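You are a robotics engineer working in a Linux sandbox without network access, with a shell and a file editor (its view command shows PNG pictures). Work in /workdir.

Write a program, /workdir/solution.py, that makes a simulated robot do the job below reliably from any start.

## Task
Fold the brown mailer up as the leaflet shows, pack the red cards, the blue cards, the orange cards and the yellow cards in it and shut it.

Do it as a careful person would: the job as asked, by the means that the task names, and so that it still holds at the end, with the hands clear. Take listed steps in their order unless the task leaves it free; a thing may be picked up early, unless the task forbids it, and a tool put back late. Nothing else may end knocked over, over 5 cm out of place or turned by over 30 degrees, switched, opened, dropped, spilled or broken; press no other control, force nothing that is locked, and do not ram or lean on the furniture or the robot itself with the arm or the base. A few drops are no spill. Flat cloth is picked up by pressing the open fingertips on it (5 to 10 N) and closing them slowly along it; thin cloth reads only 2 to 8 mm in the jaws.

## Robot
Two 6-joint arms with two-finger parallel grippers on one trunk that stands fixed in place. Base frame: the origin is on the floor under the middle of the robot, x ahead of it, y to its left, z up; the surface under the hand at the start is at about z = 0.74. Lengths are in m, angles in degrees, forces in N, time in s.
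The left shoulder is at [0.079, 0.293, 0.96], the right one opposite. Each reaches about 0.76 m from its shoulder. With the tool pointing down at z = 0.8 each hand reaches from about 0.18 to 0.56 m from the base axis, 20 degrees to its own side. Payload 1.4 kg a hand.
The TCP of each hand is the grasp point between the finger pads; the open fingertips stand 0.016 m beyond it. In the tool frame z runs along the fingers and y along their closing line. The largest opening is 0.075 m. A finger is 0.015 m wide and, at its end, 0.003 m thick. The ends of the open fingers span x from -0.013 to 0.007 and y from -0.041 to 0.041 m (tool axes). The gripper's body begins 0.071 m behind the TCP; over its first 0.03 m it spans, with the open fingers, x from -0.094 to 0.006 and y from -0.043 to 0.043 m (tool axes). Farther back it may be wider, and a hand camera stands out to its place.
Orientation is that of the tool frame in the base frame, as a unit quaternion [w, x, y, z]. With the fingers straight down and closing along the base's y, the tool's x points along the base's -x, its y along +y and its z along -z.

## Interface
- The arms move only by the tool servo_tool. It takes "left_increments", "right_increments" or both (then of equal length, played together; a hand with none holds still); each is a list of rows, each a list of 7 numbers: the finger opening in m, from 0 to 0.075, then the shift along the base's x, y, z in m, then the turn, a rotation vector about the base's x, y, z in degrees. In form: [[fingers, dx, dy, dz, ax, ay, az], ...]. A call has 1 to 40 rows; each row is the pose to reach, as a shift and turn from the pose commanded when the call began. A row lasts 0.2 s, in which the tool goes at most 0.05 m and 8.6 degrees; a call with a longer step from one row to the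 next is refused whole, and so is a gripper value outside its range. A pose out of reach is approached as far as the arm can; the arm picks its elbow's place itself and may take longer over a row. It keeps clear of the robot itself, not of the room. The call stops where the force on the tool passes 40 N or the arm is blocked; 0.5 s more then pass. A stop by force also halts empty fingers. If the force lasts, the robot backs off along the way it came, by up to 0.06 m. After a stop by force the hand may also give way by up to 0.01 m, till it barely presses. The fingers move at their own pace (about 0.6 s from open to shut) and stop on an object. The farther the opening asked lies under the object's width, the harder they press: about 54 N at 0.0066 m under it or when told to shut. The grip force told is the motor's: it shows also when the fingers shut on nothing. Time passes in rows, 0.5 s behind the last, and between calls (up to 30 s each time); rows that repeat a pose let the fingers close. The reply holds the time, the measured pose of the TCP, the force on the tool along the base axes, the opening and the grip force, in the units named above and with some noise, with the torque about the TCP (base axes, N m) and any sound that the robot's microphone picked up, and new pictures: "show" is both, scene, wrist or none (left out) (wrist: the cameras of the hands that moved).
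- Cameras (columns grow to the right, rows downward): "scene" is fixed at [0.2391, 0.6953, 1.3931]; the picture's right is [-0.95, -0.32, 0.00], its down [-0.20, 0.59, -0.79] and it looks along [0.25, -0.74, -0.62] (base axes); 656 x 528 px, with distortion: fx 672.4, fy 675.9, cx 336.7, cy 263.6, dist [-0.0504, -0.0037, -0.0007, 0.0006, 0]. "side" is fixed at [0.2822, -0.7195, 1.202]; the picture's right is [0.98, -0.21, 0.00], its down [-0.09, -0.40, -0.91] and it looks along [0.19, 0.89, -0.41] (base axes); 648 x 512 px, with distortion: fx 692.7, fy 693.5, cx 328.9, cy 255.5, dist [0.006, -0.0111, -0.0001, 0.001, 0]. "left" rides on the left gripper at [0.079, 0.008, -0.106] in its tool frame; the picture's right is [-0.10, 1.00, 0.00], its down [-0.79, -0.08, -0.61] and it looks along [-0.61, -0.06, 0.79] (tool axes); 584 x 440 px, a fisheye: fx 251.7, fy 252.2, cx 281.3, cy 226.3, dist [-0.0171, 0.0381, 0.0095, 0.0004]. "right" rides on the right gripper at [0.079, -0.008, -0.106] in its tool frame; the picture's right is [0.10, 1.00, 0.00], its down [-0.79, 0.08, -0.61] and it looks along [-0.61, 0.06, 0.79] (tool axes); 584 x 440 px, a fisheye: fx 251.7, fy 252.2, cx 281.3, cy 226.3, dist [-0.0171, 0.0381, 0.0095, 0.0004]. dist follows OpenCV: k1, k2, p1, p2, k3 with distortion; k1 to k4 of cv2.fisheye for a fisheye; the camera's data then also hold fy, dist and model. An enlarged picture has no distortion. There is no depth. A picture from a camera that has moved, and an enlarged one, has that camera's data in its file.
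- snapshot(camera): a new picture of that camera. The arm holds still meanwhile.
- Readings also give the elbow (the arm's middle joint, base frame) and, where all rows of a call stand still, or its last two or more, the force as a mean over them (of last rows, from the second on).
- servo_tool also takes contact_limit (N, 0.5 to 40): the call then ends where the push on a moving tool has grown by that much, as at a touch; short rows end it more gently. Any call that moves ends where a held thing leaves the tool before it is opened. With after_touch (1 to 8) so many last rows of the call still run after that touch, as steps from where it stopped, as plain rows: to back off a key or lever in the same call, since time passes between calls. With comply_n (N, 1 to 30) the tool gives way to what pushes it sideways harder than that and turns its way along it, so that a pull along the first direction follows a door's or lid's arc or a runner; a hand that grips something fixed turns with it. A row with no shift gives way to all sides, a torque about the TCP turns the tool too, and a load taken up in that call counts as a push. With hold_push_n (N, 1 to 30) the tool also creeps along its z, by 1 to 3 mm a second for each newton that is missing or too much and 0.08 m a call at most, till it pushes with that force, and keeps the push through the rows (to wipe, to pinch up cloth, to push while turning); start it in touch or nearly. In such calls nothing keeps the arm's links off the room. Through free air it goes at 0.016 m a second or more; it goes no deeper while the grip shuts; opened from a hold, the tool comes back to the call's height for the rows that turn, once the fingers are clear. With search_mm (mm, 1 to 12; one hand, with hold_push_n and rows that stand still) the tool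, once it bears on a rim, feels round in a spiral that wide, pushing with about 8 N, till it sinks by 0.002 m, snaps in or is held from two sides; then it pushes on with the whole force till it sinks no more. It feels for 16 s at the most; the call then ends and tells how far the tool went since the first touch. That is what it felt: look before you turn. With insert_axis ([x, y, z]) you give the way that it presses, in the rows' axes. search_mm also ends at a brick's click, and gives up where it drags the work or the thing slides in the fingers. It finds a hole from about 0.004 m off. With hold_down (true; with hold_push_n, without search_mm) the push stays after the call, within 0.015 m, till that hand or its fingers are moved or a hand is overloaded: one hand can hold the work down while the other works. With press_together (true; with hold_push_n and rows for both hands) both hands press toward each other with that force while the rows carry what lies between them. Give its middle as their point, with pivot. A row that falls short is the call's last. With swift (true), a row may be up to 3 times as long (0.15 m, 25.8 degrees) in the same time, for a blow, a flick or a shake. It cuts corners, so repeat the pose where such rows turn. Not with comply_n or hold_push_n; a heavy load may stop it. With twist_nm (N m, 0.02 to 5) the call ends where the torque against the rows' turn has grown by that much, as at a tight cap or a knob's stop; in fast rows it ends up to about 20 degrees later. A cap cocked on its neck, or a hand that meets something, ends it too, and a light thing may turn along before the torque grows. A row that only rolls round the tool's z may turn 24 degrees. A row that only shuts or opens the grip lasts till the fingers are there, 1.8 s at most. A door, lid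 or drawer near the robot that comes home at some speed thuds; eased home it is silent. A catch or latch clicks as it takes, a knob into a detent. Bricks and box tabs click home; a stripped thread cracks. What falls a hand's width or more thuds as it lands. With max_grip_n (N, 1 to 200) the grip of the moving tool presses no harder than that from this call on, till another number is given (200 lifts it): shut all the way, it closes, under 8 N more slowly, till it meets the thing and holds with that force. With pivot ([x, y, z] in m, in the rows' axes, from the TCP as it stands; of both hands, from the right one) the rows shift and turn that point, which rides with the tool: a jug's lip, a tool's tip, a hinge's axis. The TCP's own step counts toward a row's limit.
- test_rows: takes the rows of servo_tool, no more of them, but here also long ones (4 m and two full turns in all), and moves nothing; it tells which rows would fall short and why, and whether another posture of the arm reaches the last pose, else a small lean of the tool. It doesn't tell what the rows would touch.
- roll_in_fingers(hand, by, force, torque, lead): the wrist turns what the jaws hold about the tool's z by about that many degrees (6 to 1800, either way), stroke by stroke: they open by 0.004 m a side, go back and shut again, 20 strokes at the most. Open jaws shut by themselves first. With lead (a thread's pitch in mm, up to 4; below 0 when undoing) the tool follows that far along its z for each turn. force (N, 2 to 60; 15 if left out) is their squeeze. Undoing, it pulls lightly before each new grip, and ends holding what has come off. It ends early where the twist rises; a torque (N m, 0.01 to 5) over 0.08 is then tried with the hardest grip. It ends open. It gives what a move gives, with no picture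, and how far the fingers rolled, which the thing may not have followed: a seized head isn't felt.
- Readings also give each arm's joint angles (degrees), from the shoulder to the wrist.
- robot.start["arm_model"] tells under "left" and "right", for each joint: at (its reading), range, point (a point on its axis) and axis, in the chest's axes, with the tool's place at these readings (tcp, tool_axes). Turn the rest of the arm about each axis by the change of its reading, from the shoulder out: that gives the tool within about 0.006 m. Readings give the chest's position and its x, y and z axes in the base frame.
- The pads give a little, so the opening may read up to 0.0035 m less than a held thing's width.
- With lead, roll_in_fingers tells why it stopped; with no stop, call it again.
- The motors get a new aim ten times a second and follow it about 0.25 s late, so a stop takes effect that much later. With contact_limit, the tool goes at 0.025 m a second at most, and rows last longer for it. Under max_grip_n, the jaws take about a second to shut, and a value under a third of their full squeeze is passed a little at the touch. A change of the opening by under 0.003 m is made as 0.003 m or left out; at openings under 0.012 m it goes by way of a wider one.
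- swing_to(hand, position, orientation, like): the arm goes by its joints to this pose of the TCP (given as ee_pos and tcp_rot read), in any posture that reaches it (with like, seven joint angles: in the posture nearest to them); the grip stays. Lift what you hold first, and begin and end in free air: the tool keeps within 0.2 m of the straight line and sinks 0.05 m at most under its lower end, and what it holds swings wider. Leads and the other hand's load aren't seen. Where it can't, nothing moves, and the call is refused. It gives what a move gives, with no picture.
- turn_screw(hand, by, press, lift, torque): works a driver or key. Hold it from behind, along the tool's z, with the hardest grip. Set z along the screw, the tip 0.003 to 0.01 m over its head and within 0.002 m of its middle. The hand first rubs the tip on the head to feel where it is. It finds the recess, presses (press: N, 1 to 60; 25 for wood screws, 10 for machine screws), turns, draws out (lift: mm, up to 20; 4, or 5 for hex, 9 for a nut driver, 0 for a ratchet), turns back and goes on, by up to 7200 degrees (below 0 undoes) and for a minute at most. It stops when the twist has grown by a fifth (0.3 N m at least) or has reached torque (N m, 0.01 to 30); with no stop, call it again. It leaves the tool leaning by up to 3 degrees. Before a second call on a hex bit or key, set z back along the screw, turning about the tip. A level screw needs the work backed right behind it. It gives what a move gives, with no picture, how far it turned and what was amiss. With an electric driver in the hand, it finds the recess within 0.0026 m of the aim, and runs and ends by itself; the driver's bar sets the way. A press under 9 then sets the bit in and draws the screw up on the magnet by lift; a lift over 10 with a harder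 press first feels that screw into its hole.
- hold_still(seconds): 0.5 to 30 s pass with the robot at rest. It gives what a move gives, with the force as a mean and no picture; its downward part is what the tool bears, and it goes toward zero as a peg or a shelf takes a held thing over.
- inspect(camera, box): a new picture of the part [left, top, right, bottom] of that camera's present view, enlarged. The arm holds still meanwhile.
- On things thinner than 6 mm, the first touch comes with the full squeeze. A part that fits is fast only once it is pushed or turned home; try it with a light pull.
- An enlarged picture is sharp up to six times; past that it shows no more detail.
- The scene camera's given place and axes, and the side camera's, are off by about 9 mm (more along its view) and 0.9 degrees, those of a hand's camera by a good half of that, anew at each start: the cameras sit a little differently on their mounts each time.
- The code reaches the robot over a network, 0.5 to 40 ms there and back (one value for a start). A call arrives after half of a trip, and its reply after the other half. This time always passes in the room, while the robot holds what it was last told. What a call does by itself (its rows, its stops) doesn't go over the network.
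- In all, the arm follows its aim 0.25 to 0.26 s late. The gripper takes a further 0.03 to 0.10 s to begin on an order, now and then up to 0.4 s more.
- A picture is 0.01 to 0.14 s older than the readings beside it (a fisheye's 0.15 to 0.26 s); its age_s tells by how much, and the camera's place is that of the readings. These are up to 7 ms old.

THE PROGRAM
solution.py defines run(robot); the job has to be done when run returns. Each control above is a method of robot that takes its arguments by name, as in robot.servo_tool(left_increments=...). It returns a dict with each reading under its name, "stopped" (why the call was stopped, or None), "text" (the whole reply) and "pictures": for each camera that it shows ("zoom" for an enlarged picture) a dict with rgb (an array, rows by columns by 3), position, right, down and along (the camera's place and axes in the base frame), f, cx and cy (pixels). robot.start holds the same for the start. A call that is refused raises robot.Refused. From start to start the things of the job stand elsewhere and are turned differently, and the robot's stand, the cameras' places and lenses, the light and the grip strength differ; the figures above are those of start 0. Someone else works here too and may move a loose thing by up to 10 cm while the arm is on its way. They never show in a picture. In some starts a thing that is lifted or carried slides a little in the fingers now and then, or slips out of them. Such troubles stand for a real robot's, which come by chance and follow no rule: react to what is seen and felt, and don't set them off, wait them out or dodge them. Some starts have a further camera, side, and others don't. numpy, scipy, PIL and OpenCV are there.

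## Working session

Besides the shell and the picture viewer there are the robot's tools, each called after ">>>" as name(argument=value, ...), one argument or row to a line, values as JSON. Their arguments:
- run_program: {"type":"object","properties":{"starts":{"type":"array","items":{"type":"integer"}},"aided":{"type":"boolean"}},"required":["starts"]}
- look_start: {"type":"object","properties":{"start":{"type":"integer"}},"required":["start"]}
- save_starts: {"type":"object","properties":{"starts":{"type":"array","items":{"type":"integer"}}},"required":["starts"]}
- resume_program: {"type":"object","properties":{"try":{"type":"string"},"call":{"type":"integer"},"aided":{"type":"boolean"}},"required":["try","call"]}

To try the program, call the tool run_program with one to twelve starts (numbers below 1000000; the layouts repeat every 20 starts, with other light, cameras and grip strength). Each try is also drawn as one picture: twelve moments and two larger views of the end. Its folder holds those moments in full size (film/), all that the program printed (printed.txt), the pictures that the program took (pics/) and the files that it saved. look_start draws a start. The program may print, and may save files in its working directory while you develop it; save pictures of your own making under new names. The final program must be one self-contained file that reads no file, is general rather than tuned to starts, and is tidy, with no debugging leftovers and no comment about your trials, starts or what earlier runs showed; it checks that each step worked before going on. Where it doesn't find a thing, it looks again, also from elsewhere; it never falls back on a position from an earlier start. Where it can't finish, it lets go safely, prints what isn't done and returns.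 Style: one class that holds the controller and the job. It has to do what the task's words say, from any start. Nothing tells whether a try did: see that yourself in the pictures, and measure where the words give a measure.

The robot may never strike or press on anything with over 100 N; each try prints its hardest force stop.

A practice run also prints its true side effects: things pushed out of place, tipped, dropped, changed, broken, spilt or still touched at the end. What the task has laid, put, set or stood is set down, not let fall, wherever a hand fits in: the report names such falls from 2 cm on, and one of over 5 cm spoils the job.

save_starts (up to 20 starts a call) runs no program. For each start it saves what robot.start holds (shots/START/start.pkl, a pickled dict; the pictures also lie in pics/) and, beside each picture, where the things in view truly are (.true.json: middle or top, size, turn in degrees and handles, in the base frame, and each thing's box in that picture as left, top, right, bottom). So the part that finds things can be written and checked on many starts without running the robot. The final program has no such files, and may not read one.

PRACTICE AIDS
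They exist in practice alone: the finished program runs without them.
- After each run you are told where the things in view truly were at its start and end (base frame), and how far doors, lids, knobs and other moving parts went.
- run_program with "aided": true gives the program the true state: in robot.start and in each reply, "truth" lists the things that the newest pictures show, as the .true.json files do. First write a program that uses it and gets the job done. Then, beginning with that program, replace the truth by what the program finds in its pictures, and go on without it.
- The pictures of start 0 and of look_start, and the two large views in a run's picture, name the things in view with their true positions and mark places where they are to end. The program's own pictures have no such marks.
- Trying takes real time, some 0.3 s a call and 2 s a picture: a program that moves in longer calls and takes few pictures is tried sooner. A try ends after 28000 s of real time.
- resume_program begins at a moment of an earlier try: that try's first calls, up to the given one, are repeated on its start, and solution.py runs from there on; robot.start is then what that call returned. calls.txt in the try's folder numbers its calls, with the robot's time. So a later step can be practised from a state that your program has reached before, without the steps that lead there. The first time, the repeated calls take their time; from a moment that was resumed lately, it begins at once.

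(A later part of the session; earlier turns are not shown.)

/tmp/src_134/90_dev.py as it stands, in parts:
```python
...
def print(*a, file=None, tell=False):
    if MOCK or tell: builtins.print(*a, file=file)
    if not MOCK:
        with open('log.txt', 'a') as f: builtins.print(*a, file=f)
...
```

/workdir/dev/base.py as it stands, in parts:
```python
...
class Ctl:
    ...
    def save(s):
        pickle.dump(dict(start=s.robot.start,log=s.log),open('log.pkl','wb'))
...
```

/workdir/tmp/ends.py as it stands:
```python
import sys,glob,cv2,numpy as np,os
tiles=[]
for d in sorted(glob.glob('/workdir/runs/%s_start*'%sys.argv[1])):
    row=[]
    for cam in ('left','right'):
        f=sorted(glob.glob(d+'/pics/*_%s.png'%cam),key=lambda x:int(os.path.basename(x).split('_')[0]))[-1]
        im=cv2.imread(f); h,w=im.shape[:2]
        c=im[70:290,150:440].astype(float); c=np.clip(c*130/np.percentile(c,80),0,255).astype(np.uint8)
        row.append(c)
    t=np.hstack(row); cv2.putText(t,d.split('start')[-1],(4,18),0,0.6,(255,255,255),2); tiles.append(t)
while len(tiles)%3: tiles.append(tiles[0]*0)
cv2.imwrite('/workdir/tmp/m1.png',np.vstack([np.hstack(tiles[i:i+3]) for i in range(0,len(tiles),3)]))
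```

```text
truly, parts that move: brown mailer right lid wing turns from 90 (shut) to 0 (open) degrees: 0 at the start, 0 to 159.8 on the way, 95.4 at the end; brown mailer left outer wall turns from 90 (shut) to 0 (open) degrees: 0 at the start, -0.1 to 90.4 on the way, 89.5 at the end; brown mailer left wall top turns from 90 (shut) to 0 (open) degrees: 0 at the start, 0 to 98.2 on the way, 91.5 at the end; brown mailer right back ear turns from 90 (shut) to 0 (open) degrees: 0 at the start, -6.7 to 154.7 on the way, 89.6 at the end; brown mailer left back ear turns from 90 (shut) to 0 (open) degrees: 0 at the start, -6.7 to 153.4 on the way, 89.6 at the end; brown mailer left inner wall turns from 90 (shut) to 0 (open) degrees: 0 at the start, 0 to 109.3 on the way, 87.8 at the end; brown mailer left front ear turns from 90 (shut) to 0 (open) degrees: -0 at the start, -11.4 to 146.2 on the way, 89.6 at the end; brown mailer lid turns from 90 (shut) to 0 (open) degrees: -0 at the start, -124.9 to 91.1 on the way, 91.1 at the end
The mailer is folded up, packed and shut.

start 418: the program ran to its end; ended at 1581 s after 790 calls; force stops 1, the hardest at 40 N; side effects: none; picture: runs/135_start418/film.png
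truly, at the start (base frame, m): brown mailer middle [0.359, -0.143, 0.741], turned -91.0 degrees; red cards middle [0.512, 0.086, 0.749], turned 16.0 degrees; brown mailer inside top [0.363, -0.143, 0.743], turned -91.0 degrees; blue cards middle [0.488, -0.334, 0.749], turned -45.0 degrees; orange cards middle [0.655, 0.003, 0.749], turned 72.0 degrees; yellow cards middle [0.632, -0.323, 0.749], turned 176.0 degrees; brown mailer right outer wall middle [0.358, -0.266, 0.741], turned to 0.0 degrees (shut 90.0, open 0.0); brown mailer left inner wall middle [0.361, 0.043, 0.741], turned to 0.0 degrees (shut 90.0, open 0.0); brown mailer right wall top middle [0.358, -0.298, 0.741], turned to 0.0 degrees (shut 90.0, open 0.0); brown mailer left wall top middle [0.36, 0.012, 0.741], turned to 0.0 degrees (shut 90.0, open 0.0); brown mailer right inner wall middle [0.357, -0.33, 0.741], turned to 0.0 degrees (shut 90.0, open 0.0); brown mailer right front ear middle [0.266, -0.261, 0.741], turned to -0.0 degrees (shut 90.0, open 0.0); brown mailer left outer wall middle [0.36, -0.021, 0.741], turned to 0.0 degrees (shut 90.0, open 0.0); brown mailer right back ear middle [0.45, -0.263, 0.741], turned to 0.0 degrees (shut 90.0, open 0.0); brown mailer left front ear middle [0.268, -0.024, 0.741], turned to -0.0 degrees (shut 90.0, open 0.0); brown mailer front wall middle [0.266, -0.142, 0.741], turned to 0.0 degrees (shut 90.0, open 0.0)
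truly, at the end (base frame, m): brown mailer middle [0.41, -0.047, 0.741], turned -110.0 degrees; red cards middle [0.454, -0.023, 0.752], turned -20.0 degrees; brown mailer inside top [0.414, -0.048, 0.743], turned -110.0 degrees; blue cards middle [0.432, -0.088, 0.752], turned -19.0 degrees; orange cards middle [0.399, -0.003, 0.752], turned -20.0 degrees; yellow cards middle [0.377, -0.068, 0.752], turned 162.0 degrees; brown mailer right wall top middle [0.38, -0.132, 0.8], turned to 89.4 degrees (shut 90.0, open 0.0); brown mailer left wall top middle [0.441, 0.038, 0.799], turned to 94.4 degrees (shut 90.0, open 0.0); brown mailer right back ear middle [0.412, -0.144, 0.769], turned to 89.6 degrees (shut 90.0, open 0.0); brown mailer right outer wall middle [0.378, -0.135, 0.771], turned to 89.5 degrees (shut 90.0, open 0.0); brown mailer left front ear middle [0.407, 0.05, 0.77], turned to 89.6 degrees (shut 90.0, open 0.0); brown mailer right lid wing middle [0.383, -0.122, 0.776], turned to 94.8 degrees (shut 90.0, open 0.0); brown mailer right inner wall middle [0.381, -0.128, 0.771], turned to 89.9 degrees (shut 90.0, open 0.0); brown mailer left outer wall middle [0.442, 0.041, 0.771], turned to 89.5 degrees (shut 90.0, open 0.0); brown mailer left lid wing middle [0.438, 0.03, 0.776], turned to 90.0 degrees (shut 90.0, open 0.0); brown mailer right front ear middle [0.346, -0.12, 0.77], turned to 89.6 degrees (shut 90.0, open 0.0)
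truly, parts that move: brown mailer right outer wall turns from 90 (shut) to 0 (open) degrees: 0 at the start, -0.1 to 90 on the way, 89.5 at the end; brown mailer left inner wall turns from 90 (shut) to 0 (open) degrees: 0 at the start, 0 to 100.7 on the way, 84.9 at the end; brown mailer right wall top turns from 90 (shut) to 0 (open) degrees: 0 at the start, -1 to 96.8 on the way, 89.4 at the end; brown mailer left wall top turns from 90 (shut) to 0 (open) degrees: 0 at the start, -0.2 to 98 on the way, 94.4 at the end; brown mailer right inner wall turns from 90 (shut) to 0 (open) degrees: 0 at the start, -0.1 to 110.3 on the way, 89.9 at the end; brown mailer right front ear turns from 90 (shut) to 0 (open) degrees: -0 at the start, -18.5 to 160.7 on the way, 89.6 at the end; brown mailer left outer wall turns from 90 (shut) to 0 (open) degrees: 0 at the start, -0.1 to 90.4 on the way, 89.5 at the end; brown mailer right back ear turns from 90 (shut) to 0 (open) degrees: 0 at the start, -3.9 to 153.9 on the way, 89.6 at the end
The mailer is folded up, packed and shut.
```

```bash
cd /workdir; python3 tmp/ends.py 135; cmp solution.py runs/135_start418/solution.py && echo same; grep -v -E "^[0-9]+ [0-9.]+ s (snapshot|servo_tool|hold_still)$" runs/135_start*/calls.txt runs/134_start*/calls.txt | cut -c1-220 | head -30
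```

```text
same
```

View /workdir/runs/135_start418/film.png

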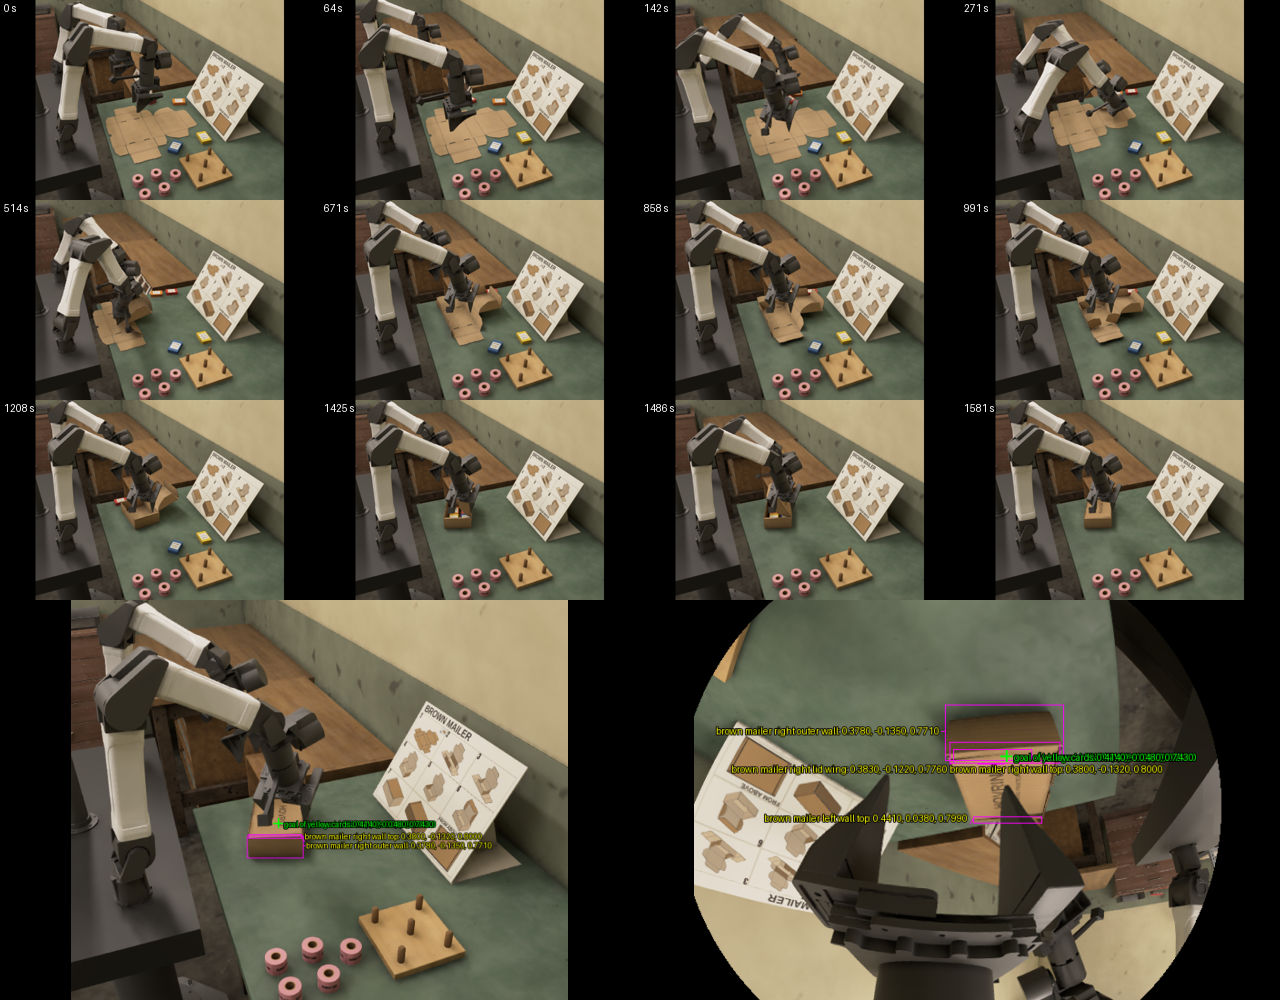

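View /workdir/tmp/m1.png

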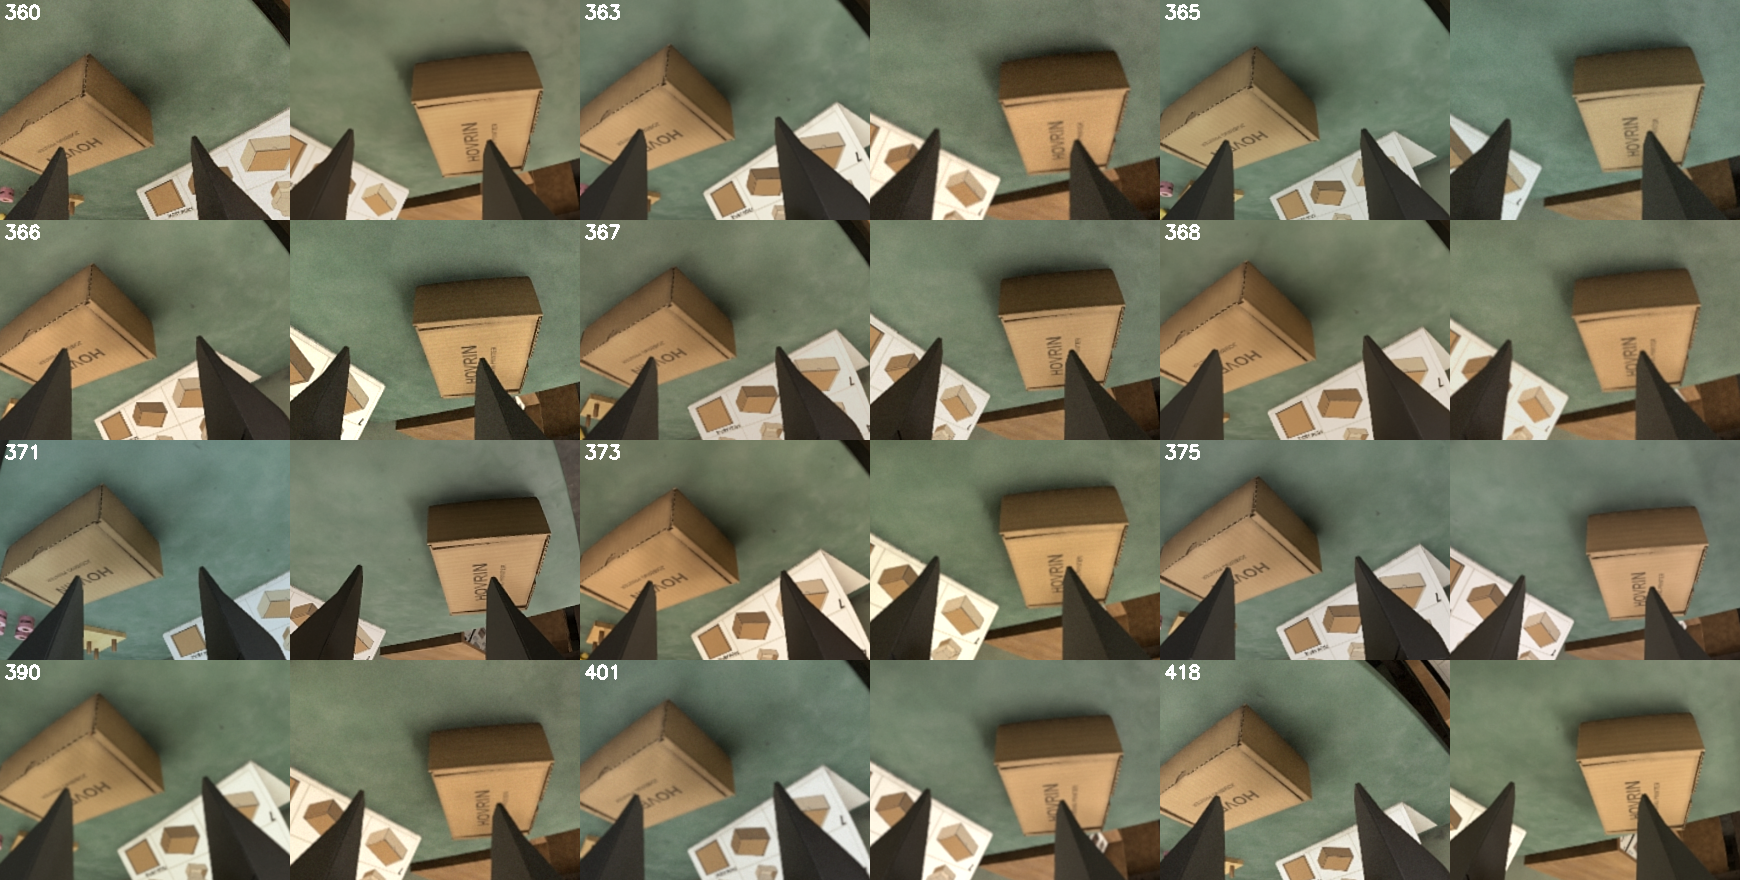

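```bash
cd /workdir; ls runs/135_start418/pics | head -8; ls runs/135_start418/pics | wc -l; f=$(ls runs/135_start418/pics/*left.json | tail -1); cat $f | head -c 700; echo; python3 - <<'E'
import glob,re
# compress the call sequence of each try into runs of the same call
for d in sorted(glob.glob('runs/13[45]_start*')):
    L=[l.split() for l in open(d+'/calls.txt')]
    seq=[];
    for l in L:
        k={'snapshot':'p','servo_tool':'m','hold_still':'h'}[l[3]]
        if seq and seq[-1][0]==k: seq[-1][1]+=1
        else: seq.append([k,1])
    s=' '.join(f'{k}{n}' for k,n in seq)
    print(d[5:], s[-420:])
E
```

```text
000_left.json
000_left.png
000_right.json
000_right.png
000_scene.json
000_scene.png
000_side.json
000_side.png
308
{"position": [0.3146, 0.2227, 0.9663], "right": [0.8209, 0.5706, 0.0217], "down": [0.2361, -0.3738, 0.8969], "along": [0.5199, -0.7312, -0.4416], "f": 251.7, "cx": 281.3, "cy": 226.3, "fy": 252.2, "dist": [-0.0171, 0.0381, 0.0095, 0.0004], "model": "fisheye", "age_s": 0.182}
134_start340 p1 m1 p1 m1 p1 m1 p1 m1 p1 m1 p2 m1 p3 m2 p1 m13 p3 m2 p1 m10 p3 m2 p1 m4 p3 m2 p1 m17 p3 m2 p1 m11 p3 m9 p3 m6 p3 m11 p3 m25 h1 m4 p3 m22 h1 m4 p3 m12 p3 m19 h1 m4 p3 m7 h1 m8 p3 m10 p3 m10 p3 m21 h1 m4 p3 m11 p3 m10 p3 m21 h1 m4 p3 m20 h1 m4 p3 m21 h1 m4 p3 m19 h1 m4 p3 m10 h1 m2 p2 m28 p3 m28 p3 m2 p1 m13 p3 m2 p1 m3 p1 m15 p3 m2 p1 m4 p1 m14 p3 m2 p1 m3 p1 m14 p3 m2 p1 m22 p3 m6 p2 m13 h1 m2 p2 m24 h1 m3 h1 m1 p3
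134_start342 1 m1 p1 m1 p1 m1 p1 m1 p1 m1 p1 m1 p1 m1 p1 m1 p1 m1 p1 m1 p2 m1 p3 m2 p1 m13 p3 m2 p1 m15 p3 m5 p3 m9 p3 m11 p3 m20 h1 m4 p3 m23 h1 m4 p3 m10 p3 m23 h1 m4 p3 m10 p3 m7 h1 m8 p3 m9 p3 m9 p3 m22 h1 m4 p3 m9 p3 m12 p3 m11 p3 m20 h1 m4 p3 m22 h1 m4 p3 m23 h1 m4 p3 m22 h1 m4 p3 m8 h1 m2 p2 m26 p3 m30 p3 m2 p1 m9 p3 m2 p1 m3 p1 m13 p3 m2 p1 m3 p1 m15 p3 m2 p1 m3 p1 m13 p3 m2 p1 m25 p3 m5 p2 m12 h1 m2 p2 m18 h1 m3 h1 m1 p3
134_start349 p3 m6 p3 m13 p3 m21 h1 m4 p3 m24 h1 m4 p3 m14 p3 m20 h1 m4 p3 m7 h1 m8 p3 m10 p3 m10 p3 m21 h1 m4 p3 m10 p3 m9 p3 m20 h1 m4 p3 m22 h1 m4 p3 m21 h1 m4 p3 m21 h1 m4 p3 m7 h1 m2 p2 m29 p3 m28 p3 m2 p1 m4 p3 m2 p1 m14 p3 m2 p1 m4 p3 m2 p1 m4 p1 m1 p1 m1 p1 m1 p1 m1 p1 m1 p1 m1 p1 m1 p1 m1 p1 m1 p1 m1 p3 m2 p1 m14 p3 m2 p1 m3 p1 m11 p3 m2 p1 m3 p1 m9 p3 m2 p1 m3 p1 m10 p3 m2 p1 m23 p3 m6 p2 m11 h1 m2 p2 m21 h1 m3 h1 m1 p3
134_start352  h1 m4 p3 m7 p3 m11 p3 m20 h1 m6 p3 m5 p3 m7 h1 m8 p3 m14 p3 m10 p3 m21 h1 m4 p3 m10 p3 m10 p3 m11 p3 m17 h1 m4 p3 m20 h1 m4 p3 m18 h1 m4 p3 m19 h1 m4 p3 m8 h1 m2 p2 m26 p3 m30 p3 m2 p1 m4 p3 m2 p1 m15 p3 m2 p1 m4 p3 m2 p1 m5 p1 m1 p1 m1 p1 m1 p1 m1 p1 m1 p1 m1 p1 m1 p1 m1 p1 m1 p1 m2 p3 m2 p1 m10 p3 m2 p1 m3 p1 m15 p3 m2 p1 m3 p1 m11 p3 m2 p1 m4 p1 m9 p3 m2 p1 m9 p3 m2 p1 m22 p3 m7 p2 m10 h1 m2 p2 m23 h1 m3 h1 m1 p3
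134_start354 1 p1 m1 p1 m1 p1 m1 p1 m1 p1 m1 p2 m1 p3 m2 p1 m10 p3 m10 p3 m9 p3 m10 p3 m38 h1 m4 p3 m22 h1 m4 p3 m11 p3 m21 h1 m4 p3 m7 h1 m8 p3 m13 p3 m11 p3 m21 h1 m4 p3 m10 p3 m12 p3 m22 h1 m4 p3 m22 h1 m4 p3 m20 h1 m4 p3 m21 h1 m4 p3 m2 p1 m4 p3 m2 p1 m6 p3 m2 p1 m14 p3 m9 h1 m2 p2 m23 p3 m28 p3 m2 p1 m11 p3 m2 p1 m3 p1 m11 p3 m2 p1 m3 p1 m15 p3 m2 p1 m3 p1 m6 p3 m2 p1 m11 p3 m2 p1 m22 p3 m6 p2 m13 h1 m2 p2 m20 h1 m3 h1 m1 p3
134_start356 1 p1 m1 p1 m1 p1 m1 p1 m1 p1 m1 p1 m1 p1 m1 p1 m1 p2 m1 p3 m2 p1 m11 p3 m2 p1 m12 p3 m2 p1 m12 p3 m10 p3 m11 p3 m20 h1 m4 p3 m23 h1 m4 p3 m12 p3 m24 h1 m4 p3 m7 h1 m8 p3 m13 p3 m9 p3 m21 h1 m4 p3 m11 p3 m10 p3 m22 h1 m4 p3 m23 h1 m4 p3 m19 h1 m4 p3 m21 h1 m4 p3 m9 h1 m2 p2 m25 p3 m31 p3 m2 p1 m14 p3 m2 p1 m3 p1 m11 p3 m2 p1 m4 p1 m7 p3 m2 p1 m11 p3 m2 p1 m3 p1 m11 p3 m2 p1 m22 p3 m7 p2 m10 h1 m2 p2 m21 h1 m3 h1 m1 p3
134_start357  p2 m1 p3 m2 p1 m14 p3 m10 p3 m10 p3 m11 p3 m24 h1 m4 p3 m22 h1 m4 p3 m12 p3 m21 h1 m4 p3 m10 p3 m7 h1 m8 p3 m11 p3 m10 p3 m22 h1 m4 p3 m6 p3 m9 p3 m13 p3 m20 h1 m4 p3 m21 h1 m4 p3 m22 h1 m4 p3 m22 h1 m4 p3 m6 h1 m2 p2 m28 p3 m31 p3 m2 p1 m11 p3 m2 p1 m4 p1 m4 p3 m2 p1 m15 p3 m2 p1 m3 p1 m11 p3 m2 p1 m5 p2 m1 p2 m1 p3 m2 p1 m3 p1 m10 p3 m2 p1 m4 p1 m9 p3 m2 p1 m14 p3 m2 p1 m23 p3 m9 p2 m13 h1 m2 p2 m21 h1 m3 h1 m1 p3
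134_start358 1 p1 m1 p1 m1 p1 m1 p1 m1 p1 m1 p1 m1 p2 m1 p3 m2 p1 m8 p3 m2 p1 m16 p3 m6 p3 m7 p3 m13 p3 m20 h1 m4 p3 m22 h1 m4 p3 m14 p3 m23 h1 m4 p3 m10 p3 m7 h1 m8 p3 m11 p3 m12 p3 m19 h1 m4 p3 m12 p3 m10 p3 m21 h1 m4 p3 m23 h1 m4 p3 m30 h1 m4 p3 m22 h1 m4 p3 m8 h1 m2 p2 m28 p3 m32 p3 m2 p1 m14 p3 m2 p1 m14 p3 m2 p1 m3 p1 m13 p3 m2 p1 m4 p1 m11 p3 m2 p1 m3 p1 m4 p3 m2 p1 m10 p3 m2 p1 m23 p3 m6 p2 m11 h1 m2 p2 m21 h1 m3 h1 m1 p3
134_start361 m1 p1 m1 p1 m1 p1 m1 p1 m1 p1 m1 p1 m1 p1 m1 p1 m1 p1 m1 p1 m1 p1 m1 p2 m1 p3 m2 p1 m13 p3 m2 p1 m10 p3 m10 p3 m5 p3 m12 p3 m22 h1 m5 p3 m23 h1 m4 p3 m12 p3 m21 h1 m4 p3 m7 h1 m8 p3 m10 p3 m13 p3 m21 h1 m4 p3 m12 p3 m9 p3 m23 h1 m4 p3 m22 h1 m4 p3 m21 h1 m4 p3 m21 h1 m4 p3 m8 h1 m2 p2 m23 p3 m26 p3 m2 p1 m14 p3 m2 p1 m3 p1 m13 p3 m2 p1 m4 p1 m12 p3 m2 p1 m3 p1 m10 p3 m2 p1 m22 p3 m6 p2 m12 h1 m2 p2 m21 h1 m3 h1 m1 p3
134_start364 1 p1 m1 p1 m1 p1 m1 p1 m1 p1 m1 p1 m1 p1 m1 p1 m1 p1 m1 p2 m1 p3 m2 p1 m11 p3 m2 p1 m12 p3 m10 p3 m10 p3 m11 p3 m23 h1 m4 p3 m22 h1 m4 p3 m12 p3 m23 h1 m5 p3 m7 h1 m9 p3 m9 p3 m11 p3 m20 h1 m4 p3 m13 p3 m11 p3 m24 h1 m4 p3 m21 h1 m4 p3 m32 h1 m4 p3 m21 h1 m4 p3 m8 h1 m2 p2 m30 p3 m31 p3 m2 p1 m13 p3 m2 p1 m3 p1 m13 p3 m2 p1 m3 p1 m4 p3 m2 p1 m13 p3 m2 p1 m4 p1 m11 p3 m2 p1 m22 p3 m8 p2 m13 h1 m2 p2 m22 h1 m3 h1 m1 p3
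134_start370  p1 m1 p1 m1 p1 m1 p1 m1 p1 m1 p1 m1 p1 m1 p1 m1 p1 m1 p2 m1 p3 m2 p1 m17 p3 m2 p1 m13 p3 m2 p1 m13 p3 m12 p3 m22 h1 m4 p3 m22 h1 m5 p3 m11 p3 m19 h1 m5 p3 m7 h1 m8 p3 m10 p3 m13 p3 m21 h1 m4 p3 m12 p3 m11 p3 m20 h1 m4 p3 m14 h1 m4 p3 m21 h1 m4 p3 m20 h1 m4 p3 m20 h1 m4 p3 m8 h1 m2 p2 m26 p3 m34 p3 m2 p1 m11 p3 m2 p1 m4 p1 m12 p3 m2 p1 m3 p1 m13 p3 m2 p1 m3 p1 m13 p3 m2 p1 m22 p3 m7 p2 m11 h1 m2 p2 m19 h1 m3 h1 m1 p3
134_start379  p1 m1 p1 m1 p1 m1 p1 m1 p1 m1 p1 m1 p1 m1 p1 m1 p1 m1 p2 m2 p3 m2 p1 m12 p3 m2 p1 m12 p3 m10 p3 m10 p3 m12 p3 m20 h1 m4 p3 m23 h1 m4 p3 m11 p3 m19 h1 m5 p3 m7 h1 m8 p3 m10 p3 m11 p3 m20 h1 m4 p3 m12 p3 m11 p3 m16 h1 m4 p3 m22 h1 m4 p3 m31 h1 m4 p3 m22 h1 m4 p3 m7 h1 m2 p2 m27 p3 m28 p3 m2 p1 m15 p3 m2 p1 m3 p1 m12 p3 m2 p1 m3 p1 m4 p3 m2 p1 m11 p3 m2 p1 m3 p1 m13 p3 m2 p1 m24 p3 m9 p2 m10 h1 m2 p2 m19 h1 m3 h1 m1 p3
135_start360 p1 m1 p1 m1 p1 m1 p2 m1 p3 m2 p1 m11 p3 m2 p1 m13 p3 m2 p1 m5 p3 m2 p1 m11 p3 m2 p1 m15 p3 m5 p3 m5 p3 m13 p3 m23 h1 m4 p3 m22 h1 m5 p3 m13 p3 m33 h1 m5 p3 m7 h1 m8 p3 m10 p3 m10 p3 m20 h1 m4 p3 m10 p3 m13 p3 m16 h1 m4 p3 m19 h1 m4 p3 m14 h1 m4 p3 m18 h1 m4 p3 m20 h1 m4 p3 m7 h1 m2 p2 m28 p3 m35 p3 m2 p1 m14 p3 m2 p1 m4 p1 m10 p3 m2 p1 m4 p1 m12 p3 m2 p1 m4 p1 m13 p3 m2 p1 m22 p3 m8 p2 m11 h1 m2 p2 m20 h1 m3 h1 m1 p3
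135_start363  p1 m1 p1 m1 p1 m1 p1 m1 p1 m1 p1 m1 p1 m1 p1 m1 p2 m1 p3 m2 p1 m12 p3 m2 p1 m14 p3 m2 p1 m15 p3 m11 p3 m11 p3 m15 h1 m4 p3 m23 h1 m4 p3 m22 h1 m4 p3 m11 p3 m20 h1 m4 p3 m7 h1 m8 p3 m11 p3 m10 p3 m20 h1 m4 p3 m9 p3 m11 p3 m36 h1 m4 p3 m24 h1 m4 p3 m19 h1 m4 p3 m21 h1 m4 p3 m9 h1 m2 p2 m25 p3 m31 p3 m2 p1 m13 p3 m2 p1 m3 p1 m12 p3 m2 p1 m3 p1 m12 p3 m2 p1 m3 p1 m12 p3 m2 p1 m22 p3 m9 p2 m11 h1 m2 p2 m21 h1 m3 h1 m1 p3
135_start365  p1 m1 p1 m1 p1 m1 p1 m1 p1 m1 p2 m1 p3 m2 p1 m10 p3 m2 p1 m13 p3 m9 p3 m12 p3 m21 h1 m4 p3 m22 h1 m4 p3 m12 p3 m22 h1 m4 p3 m7 h1 m8 p3 m11 p3 m13 p3 m20 h1 m5 p3 m10 p3 m10 p3 m20 h1 m4 p3 m14 h1 m4 p3 m20 h1 m4 p3 m20 h1 m4 p3 m22 h1 m4 p3 m7 h1 m2 p2 m26 p3 m34 p3 m2 p1 m11 p3 m2 p1 m3 p1 m13 p3 m2 p1 m3 p1 m15 p3 m2 p1 m3 p1 m11 p2 m1 p2 m1 p3 m2 p1 m3 p1 m13 p3 m2 p1 m23 p3 m6 p2 m10 h1 m2 p2 m23 h1 m3 h1 m3 p3
135_start366 1 m1 p1 m1 p1 m1 p1 m1 p1 m1 p1 m1 p2 m1 p3 m2 p1 m15 p3 m2 p1 m14 p3 m2 p1 m15 p3 m10 p3 m13 p3 m24 h1 m5 p3 m21 h1 m4 p3 m23 h1 m6 p3 m12 p3 m22 h1 m5 p3 m7 h1 m8 p3 m12 p3 m13 p3 m19 h1 m4 p3 m11 p3 m11 p3 m23 h1 m4 p3 m21 h1 m4 p3 m19 h1 m4 p3 m22 h1 m4 p3 m6 h1 m2 p2 m29 p3 m32 p3 m2 p1 m10 p3 m2 p1 m3 p1 m13 p3 m2 p1 m3 p1 m14 p3 m2 p1 m3 p1 m14 p3 m2 p1 m15 p3 m2 p1 m26 p3 m6 p2 m11 h1 m2 p2 m17 h1 m3 h1 m2 p3
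135_start367  m1 p1 m1 p1 m1 p1 m1 p1 m1 p1 m1 p1 m1 p1 m1 p2 m1 p3 m2 p1 m16 p3 m2 p1 m13 p3 m10 p3 m13 p3 m21 h1 m5 p3 m22 h1 m4 p3 m10 p3 m25 h1 m4 p3 m7 h1 m8 p3 m9 p3 m9 p3 m22 h1 m4 p3 m13 p3 m10 p3 m21 h1 m4 p3 m20 h1 m4 p3 m18 h1 m4 p3 m21 h1 m4 p3 m7 h1 m2 p2 m28 p3 m28 p3 m2 p1 m11 p3 m2 p1 m3 p1 m5 p2 m1 p2 m1 p3 m2 p1 m3 p1 m13 p3 m2 p1 m3 p1 m11 p3 m2 p1 m3 p1 m12 p3 m2 p1 m23 p3 m6 p2 m10 h1 m2 p2 m20 h1 m3 h1 m1 p3
135_start368 1 p1 m1 p1 m1 p1 m1 p1 m1 p1 m1 p1 m1 p1 m1 p1 m1 p1 m1 p1 m1 p1 m1 p2 m1 p3 m2 p1 m11 p3 m2 p1 m13 p3 m7 p3 m12 p3 m23 h1 m5 p3 m23 h1 m4 p3 m13 p3 m21 h1 m4 p3 m5 p3 m7 h1 m8 p3 m12 p3 m10 p3 m23 h1 m4 p3 m10 p3 m13 p3 m23 h1 m5 p3 m22 h1 m4 p3 m22 h1 m4 p3 m22 h1 m4 p3 m10 h1 m2 p2 m29 p3 m28 p3 m2 p1 m13 p3 m2 p1 m3 p1 m12 p3 m2 p1 m3 p1 m13 p3 m2 p1 m3 p1 m11 p3 m2 p1 m22 p3 m7 p2 m11 h1 m2 p2 m20 h1 m3 h1 m1 p3
135_start371 m1 p1 m1 p1 m1 p1 m1 p1 m1 p1 m1 p1 m1 p1 m1 p1 m1 p2 m1 p3 m2 p1 m12 p3 m6 p3 m1 p3 m6 p3 m12 p3 m28 h1 m4 p3 m23 h1 m4 p3 m10 p3 m23 h1 m4 p3 m10 p3 m7 h1 m8 p3 m11 p3 m10 p3 m22 h1 m4 p3 m6 p3 m10 p3 m10 p3 m21 h1 m4 p3 m22 h1 m4 p3 m30 h1 m4 p3 m24 h1 m4 p3 m8 h1 m3 p2 m27 p3 m28 p3 m2 p1 m11 p3 m2 p1 m3 p1 m16 p3 m2 p1 m3 p1 m17 p3 m2 p1 m4 p1 m4 p3 m2 p1 m13 p3 m2 p1 m22 p3 m8 p2 m10 h1 m2 p2 m19 h1 m3 h1 m1 p3
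135_start373 1 p1 m1 p1 m1 p1 m1 p1 m1 p1 m1 p1 m1 p1 m1 p1 m1 p1 m1 p1 m1 p2 m1 p3 m2 p1 m13 p3 m2 p1 m14 p3 m2 p1 m11 p3 m5 p3 m12 p3 m22 h1 m4 p3 m22 h1 m4 p3 m13 p3 m20 h1 m4 p3 m7 h1 m8 p3 m12 p3 m11 p3 m21 h1 m5 p3 m13 p3 m12 p3 m23 h1 m4 p3 m22 h1 m4 p3 m21 h1 m4 p3 m22 h1 m4 p3 m9 h1 m2 p2 m24 p3 m32 p3 m2 p1 m11 p3 m2 p1 m3 p1 m15 p3 m2 p1 m3 p1 m11 p3 m2 p1 m3 p1 m11 p3 m2 p1 m22 p3 m6 p2 m10 h1 m2 p2 m20 h1 m3 h1 m1 p3
135_start375  p1 m1 p1 m1 p1 m1 p1 m1 p1 m1 p1 m1 p1 m1 p1 m1 p2 m1 p3 m2 p1 m11 p3 m2 p1 m13 p3 m10 p3 m13 p3 m28 h1 m5 p3 m23 h1 m4 p3 m11 p3 m20 h1 m4 p3 m7 h1 m8 p3 m14 p3 m11 p3 m22 h1 m4 p3 m12 p3 m11 p3 m25 h1 m4 p3 m22 h1 m4 p3 m27 h1 m4 p3 m22 h1 m4 p3 m7 h1 m2 p2 m27 p3 m30 p3 m2 p1 m11 p3 m2 p1 m3 p1 m9 p3 m2 p1 m3 p1 m14 p3 m2 p1 m15 p3 m2 p1 m3 p1 m13 p3 m2 p1 m13 p3 m2 p1 m23 p3 m8 p2 m10 h1 m2 p2 m22 h1 m3 h1 m1 p3
135_start390 m1 p1 m1 p1 m1 p1 m1 p1 m1 p1 m1 p1 m1 p1 m1 p1 m1 p1 m1 p1 m1 p1 m1 p2 m1 p3 m2 p1 m16 p3 m2 p1 m12 p3 m2 p1 m12 p3 m12 p3 m24 h1 m4 p3 m22 h1 m6 p3 m12 p3 m23 h1 m4 p3 m7 h1 m8 p3 m11 p3 m10 p3 m23 h1 m4 p3 m10 p3 m12 p3 m22 h1 m4 p3 m22 h1 m4 p3 m22 h1 m4 p3 m22 h1 m4 p3 m7 h1 m2 p2 m25 p3 m29 p3 m2 p1 m16 p3 m2 p1 m4 p1 m14 p3 m2 p1 m4 p1 m11 p3 m2 p1 m3 p1 m11 p3 m2 p1 m22 p3 m6 p2 m9 h1 m2 p2 m20 h1 m3 h1 m2 p3
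135_start401 p1 m1 p1 m1 p1 m1 p1 m1 p1 m1 p1 m1 p1 m1 p1 m1 p1 m1 p1 m1 p2 m1 p3 m2 p1 m13 p3 m2 p1 m13 p3 m10 p3 m10 p3 m10 p3 m10 p3 m21 h1 m5 p3 m23 h1 m4 p3 m12 p3 m24 h1 m4 p3 m7 h1 m8 p3 m12 p3 m11 p3 m20 h1 m4 p3 m10 p3 m11 p3 m18 h1 m4 p3 m22 h1 m5 p3 m25 h1 m4 p3 m21 h1 m4 p3 m7 h1 m2 p2 m27 p3 m28 p3 m2 p1 m14 p3 m2 p1 m4 p1 m13 p3 m2 p1 m4 p1 m13 p3 m2 p1 m3 p1 m13 p3 m2 p1 m22 p3 m8 p2 m11 h1 m2 p2 m17 h1 m3 h1 m1 p3
135_start418  p2 m1 p3 m2 p1 m9 p3 m2 p1 m14 p3 m5 p3 m6 p3 m12 p3 m18 h1 m4 p3 m23 h1 m4 p3 m10 p3 m29 h1 m4 p3 m10 p3 m7 h1 m8 p3 m10 p3 m13 p3 m20 h1 m5 p3 m11 p3 m13 p3 m11 p3 m23 h1 m4 p3 m21 h1 m4 p3 m22 h1 m4 p3 m23 h1 m4 p3 m6 h1 m2 p2 m30 p3 m30 p3 m2 p1 m13 p3 m2 p1 m5 p2 m1 p2 m1 p3 m2 p1 m3 p1 m13 p3 m2 p1 m3 p1 m14 p3 m2 p1 m3 p1 m13 p3 m2 p1 m3 p1 m9 p3 m2 p1 m15 p3 m2 p1 m26 p3 m6 p2 m11 h1 m2 p2 m17 h1 m3 h1 m1 p3
```

```bash
cd /workdir; python3 - <<'E'
import glob,re,os
from PIL import Image, ImageDraw
rows=[]
for st in (365,367,418):
    d=f'runs/135_start{st}'
    L=[l.split() for l in open(d+'/calls.txt')]
    s=''.join({'snapshot':'p','servo_tool':'m','hold_still':'h'}[l[3]] for l in L)
    m=list(re.finditer(r'mpm+ppmppmppp',s))[-1]
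    i=m.start()+1
    n=s[:i+1].count('p')
    print(st,'call',i+1,L[i][1],'picture no',n)
    fs=[]
    for k in (n-2,n-3,n,n+1,n+2,n+9):
        g=glob.glob(f'{d}/pics/{k:03d}_*.png'); fs+=g[:1]
    print([os.path.basename(f) for f in fs])
    rows.append((st,fs))
W,H=438,330
im=Image.new('RGB',(W*4,H*3))
for r,(st,fs) in enumerate(rows):
    for c,f in enumerate(fs[2:]):
        t=Image.open(f).convert('RGB').resize((W,H)); ImageDraw.Draw(t).text((4,4),f'{st} {os.path.basename(f)}',fill='white')
        im.paste(t,(c*W,r*H))
im.save('tmp/m2.png')
E
```

```text
365 call 612 1252.6 picture no 113
['110_scene.png', '122_right.png']
367 call 544 1106.1 picture no 100
['097_right.png']
418 call 584 1187.5 picture no 108
['108_right.png', '109_scene.png', '117_right.png']
```

```bash
cd /workdir; ls runs/135_start367/pics/*.png | xargs -n1 basename | tr '\n' ' ' | tail -c 1200; python3 - <<'E'
import glob,re,os
from PIL import Image, ImageDraw
W,H=438,330
im=Image.new('RGB',(W*4,H*3))
for r,(st,c0) in enumerate(((365,612),(367,544),(418,584))):
    fs=sorted(glob.glob(f'runs/135_start{st}/pics/*.png'),key=lambda f:int(os.path.basename(f).split('_')[0]))
    num=lambda f:int(os.path.basename(f).split('_')[0])
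    before=[f for f in fs if num(f)<c0 and 'scene' in f][-1]
    at=[f for f in fs if num(f)==c0][0]
    hand='left' if 'left' in at else 'right'
    after=[f for f in fs if num(f)>c0 and 'scene' in f][0]
    nxt=[f for f in fs if num(f)>num(after)][1]
    for c,f in enumerate((before,at,after,nxt)):
        t=Image.open(f).convert('RGB').resize((W,H)); ImageDraw.Draw(t).text((4,4),f'{st} {os.path.basename(f)}',fill='white')
        im.paste(t,(c*W,r*H))
im.save('tmp/m2.png')
E
```

```text
ght.png 183_scene.png 214_left.png 215_right.png 216_scene.png 228_left.png 229_right.png 230_scene.png 263_left.png 264_right.png 265_scene.png 283_left.png 284_right.png 285_scene.png 295_left.png 296_right.png 297_scene.png 307_left.png 308_right.png 309_scene.png 338_left.png 339_right.png 340_scene.png 354_left.png 355_right.png 356_scene.png 367_left.png 368_right.png 369_scene.png 397_left.png 398_right.png 399_scene.png 426_left.png 427_right.png 428_scene.png 453_left.png 454_right.png 455_scene.png 483_left.png 484_right.png 485_scene.png 497_right.png 498_scene.png 527_left.png 528_right.png 529_scene.png 559_left.png 560_right.png 561_scene.png 564_left.png 576_left.png 577_right.png 578_scene.png 581_right.png 585_right.png 591_left.png 592_right.png 594_left.png 595_right.png 597_left.png 598_right.png 599_scene.png 602_right.png 606_right.png 620_left.png 621_right.png 622_scene.png 625_right.png 629_left.png 641_left.png 642_right.png 643_scene.png 646_right.png 650_right.png 663_left.png 664_right.png 665_scene.png 668_right.png 692_left.png 693_right.png 694_scene.png 701_right.png 702_scene.png 716_right.png 717_scene.png 745_left.png 746_right.png 747_scene.png Traceback (most recent call last):
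  File "<stdin>", line 9, in <module>
IndexError: list index out of range
```

View /workdir/tmp/m2.png

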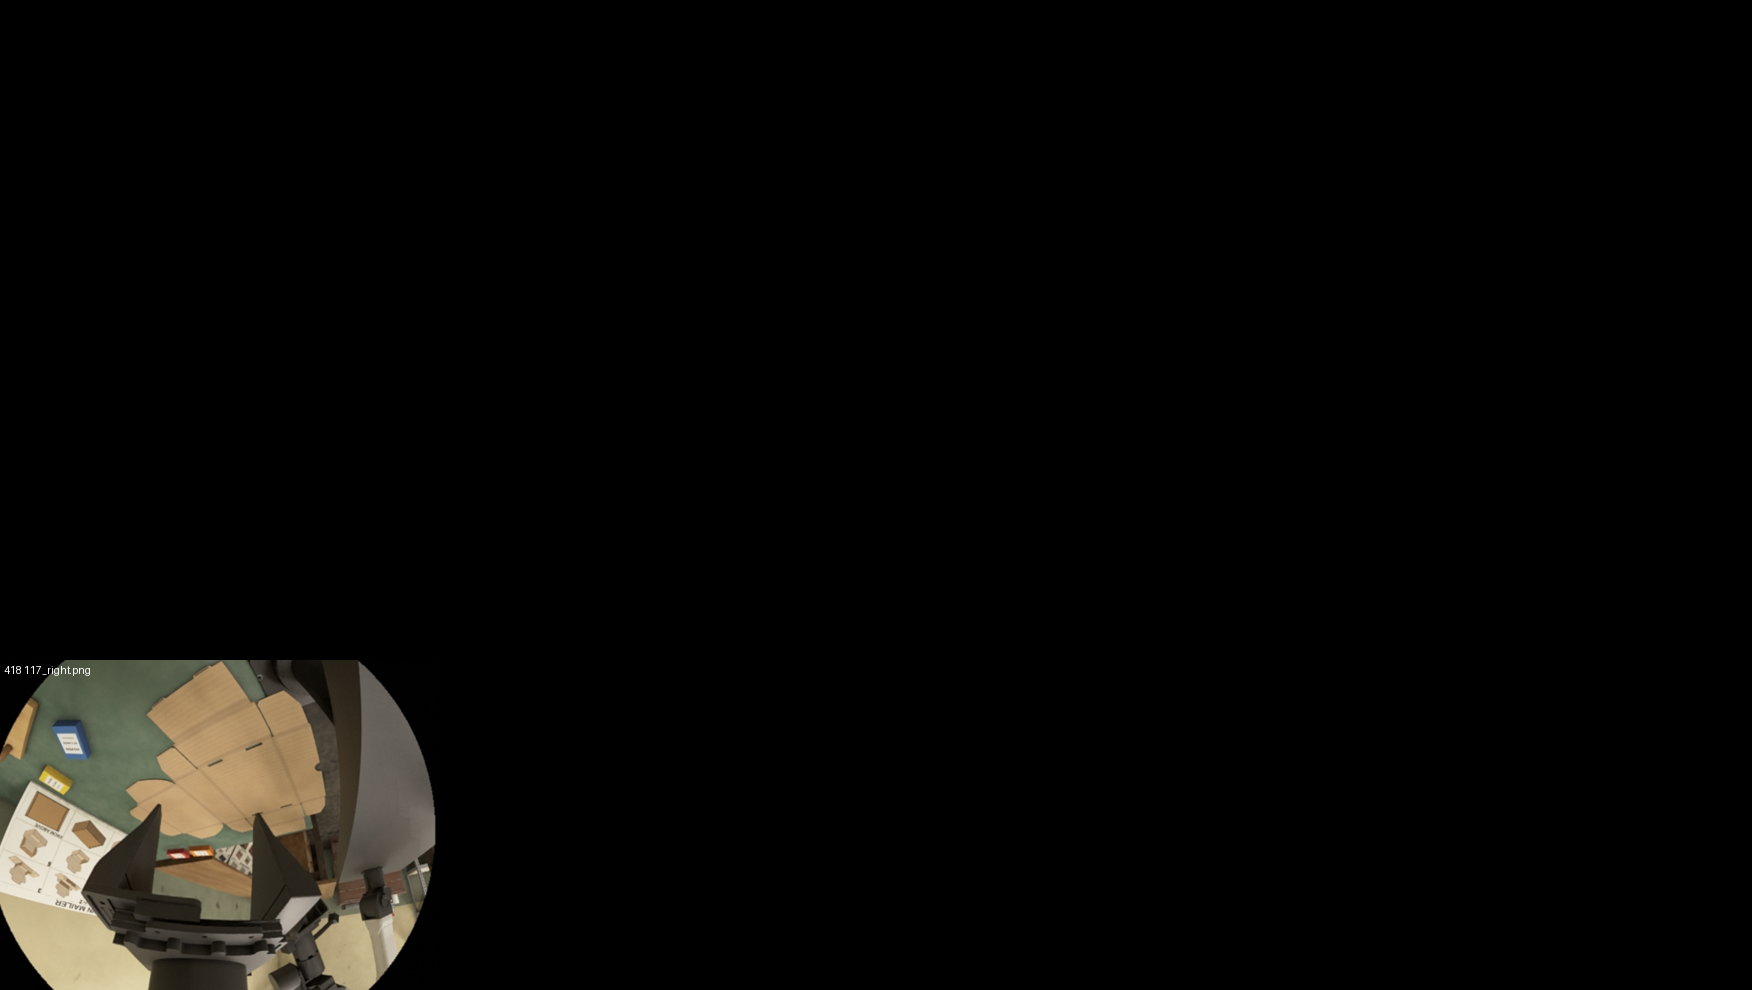

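```bash
cd /workdir; python3 - <<'E'
import glob,re,os
from PIL import Image, ImageDraw
W,H=438,330
im=Image.new('RGB',(W*4,H*3))
num=lambda f:int(os.path.basename(f).split('_')[0])
for r,(st,n) in enumerate(((365,113),(367,100),(418,108))):
    fs=[f for f in sorted(glob.glob(f'runs/135_start{st}/pics/*.png'),key=num) if num(f)>0]
    at=fs[n-1]; c0=num(at)
    hand='left' if 'left' in at else 'right'
    sb=[f for f in fs if num(f)<c0 and 'scene' in f][-1]
    sa=[f for f in fs if num(f)>c0 and 'scene' in f][0]
    before=[f for f in fs if num(f)<num(sb) and hand in f][-1]
    after=[f for f in fs if num(f)<num(sa) and hand in f][-1]
    nxt=[f for f in fs if num(f)>num(sa)][1]
    for c,f in enumerate((before,at,after,nxt)):
        t=Image.open(f).convert('RGB').resize((W,H)); ImageDraw.Draw(t).text((4,4),f'{st} {os.path.basename(f)}',fill='white')
        im.paste(t,(c*W,r*H))
im.save('tmp/m2.png')
E
```

```text
(no output)
```

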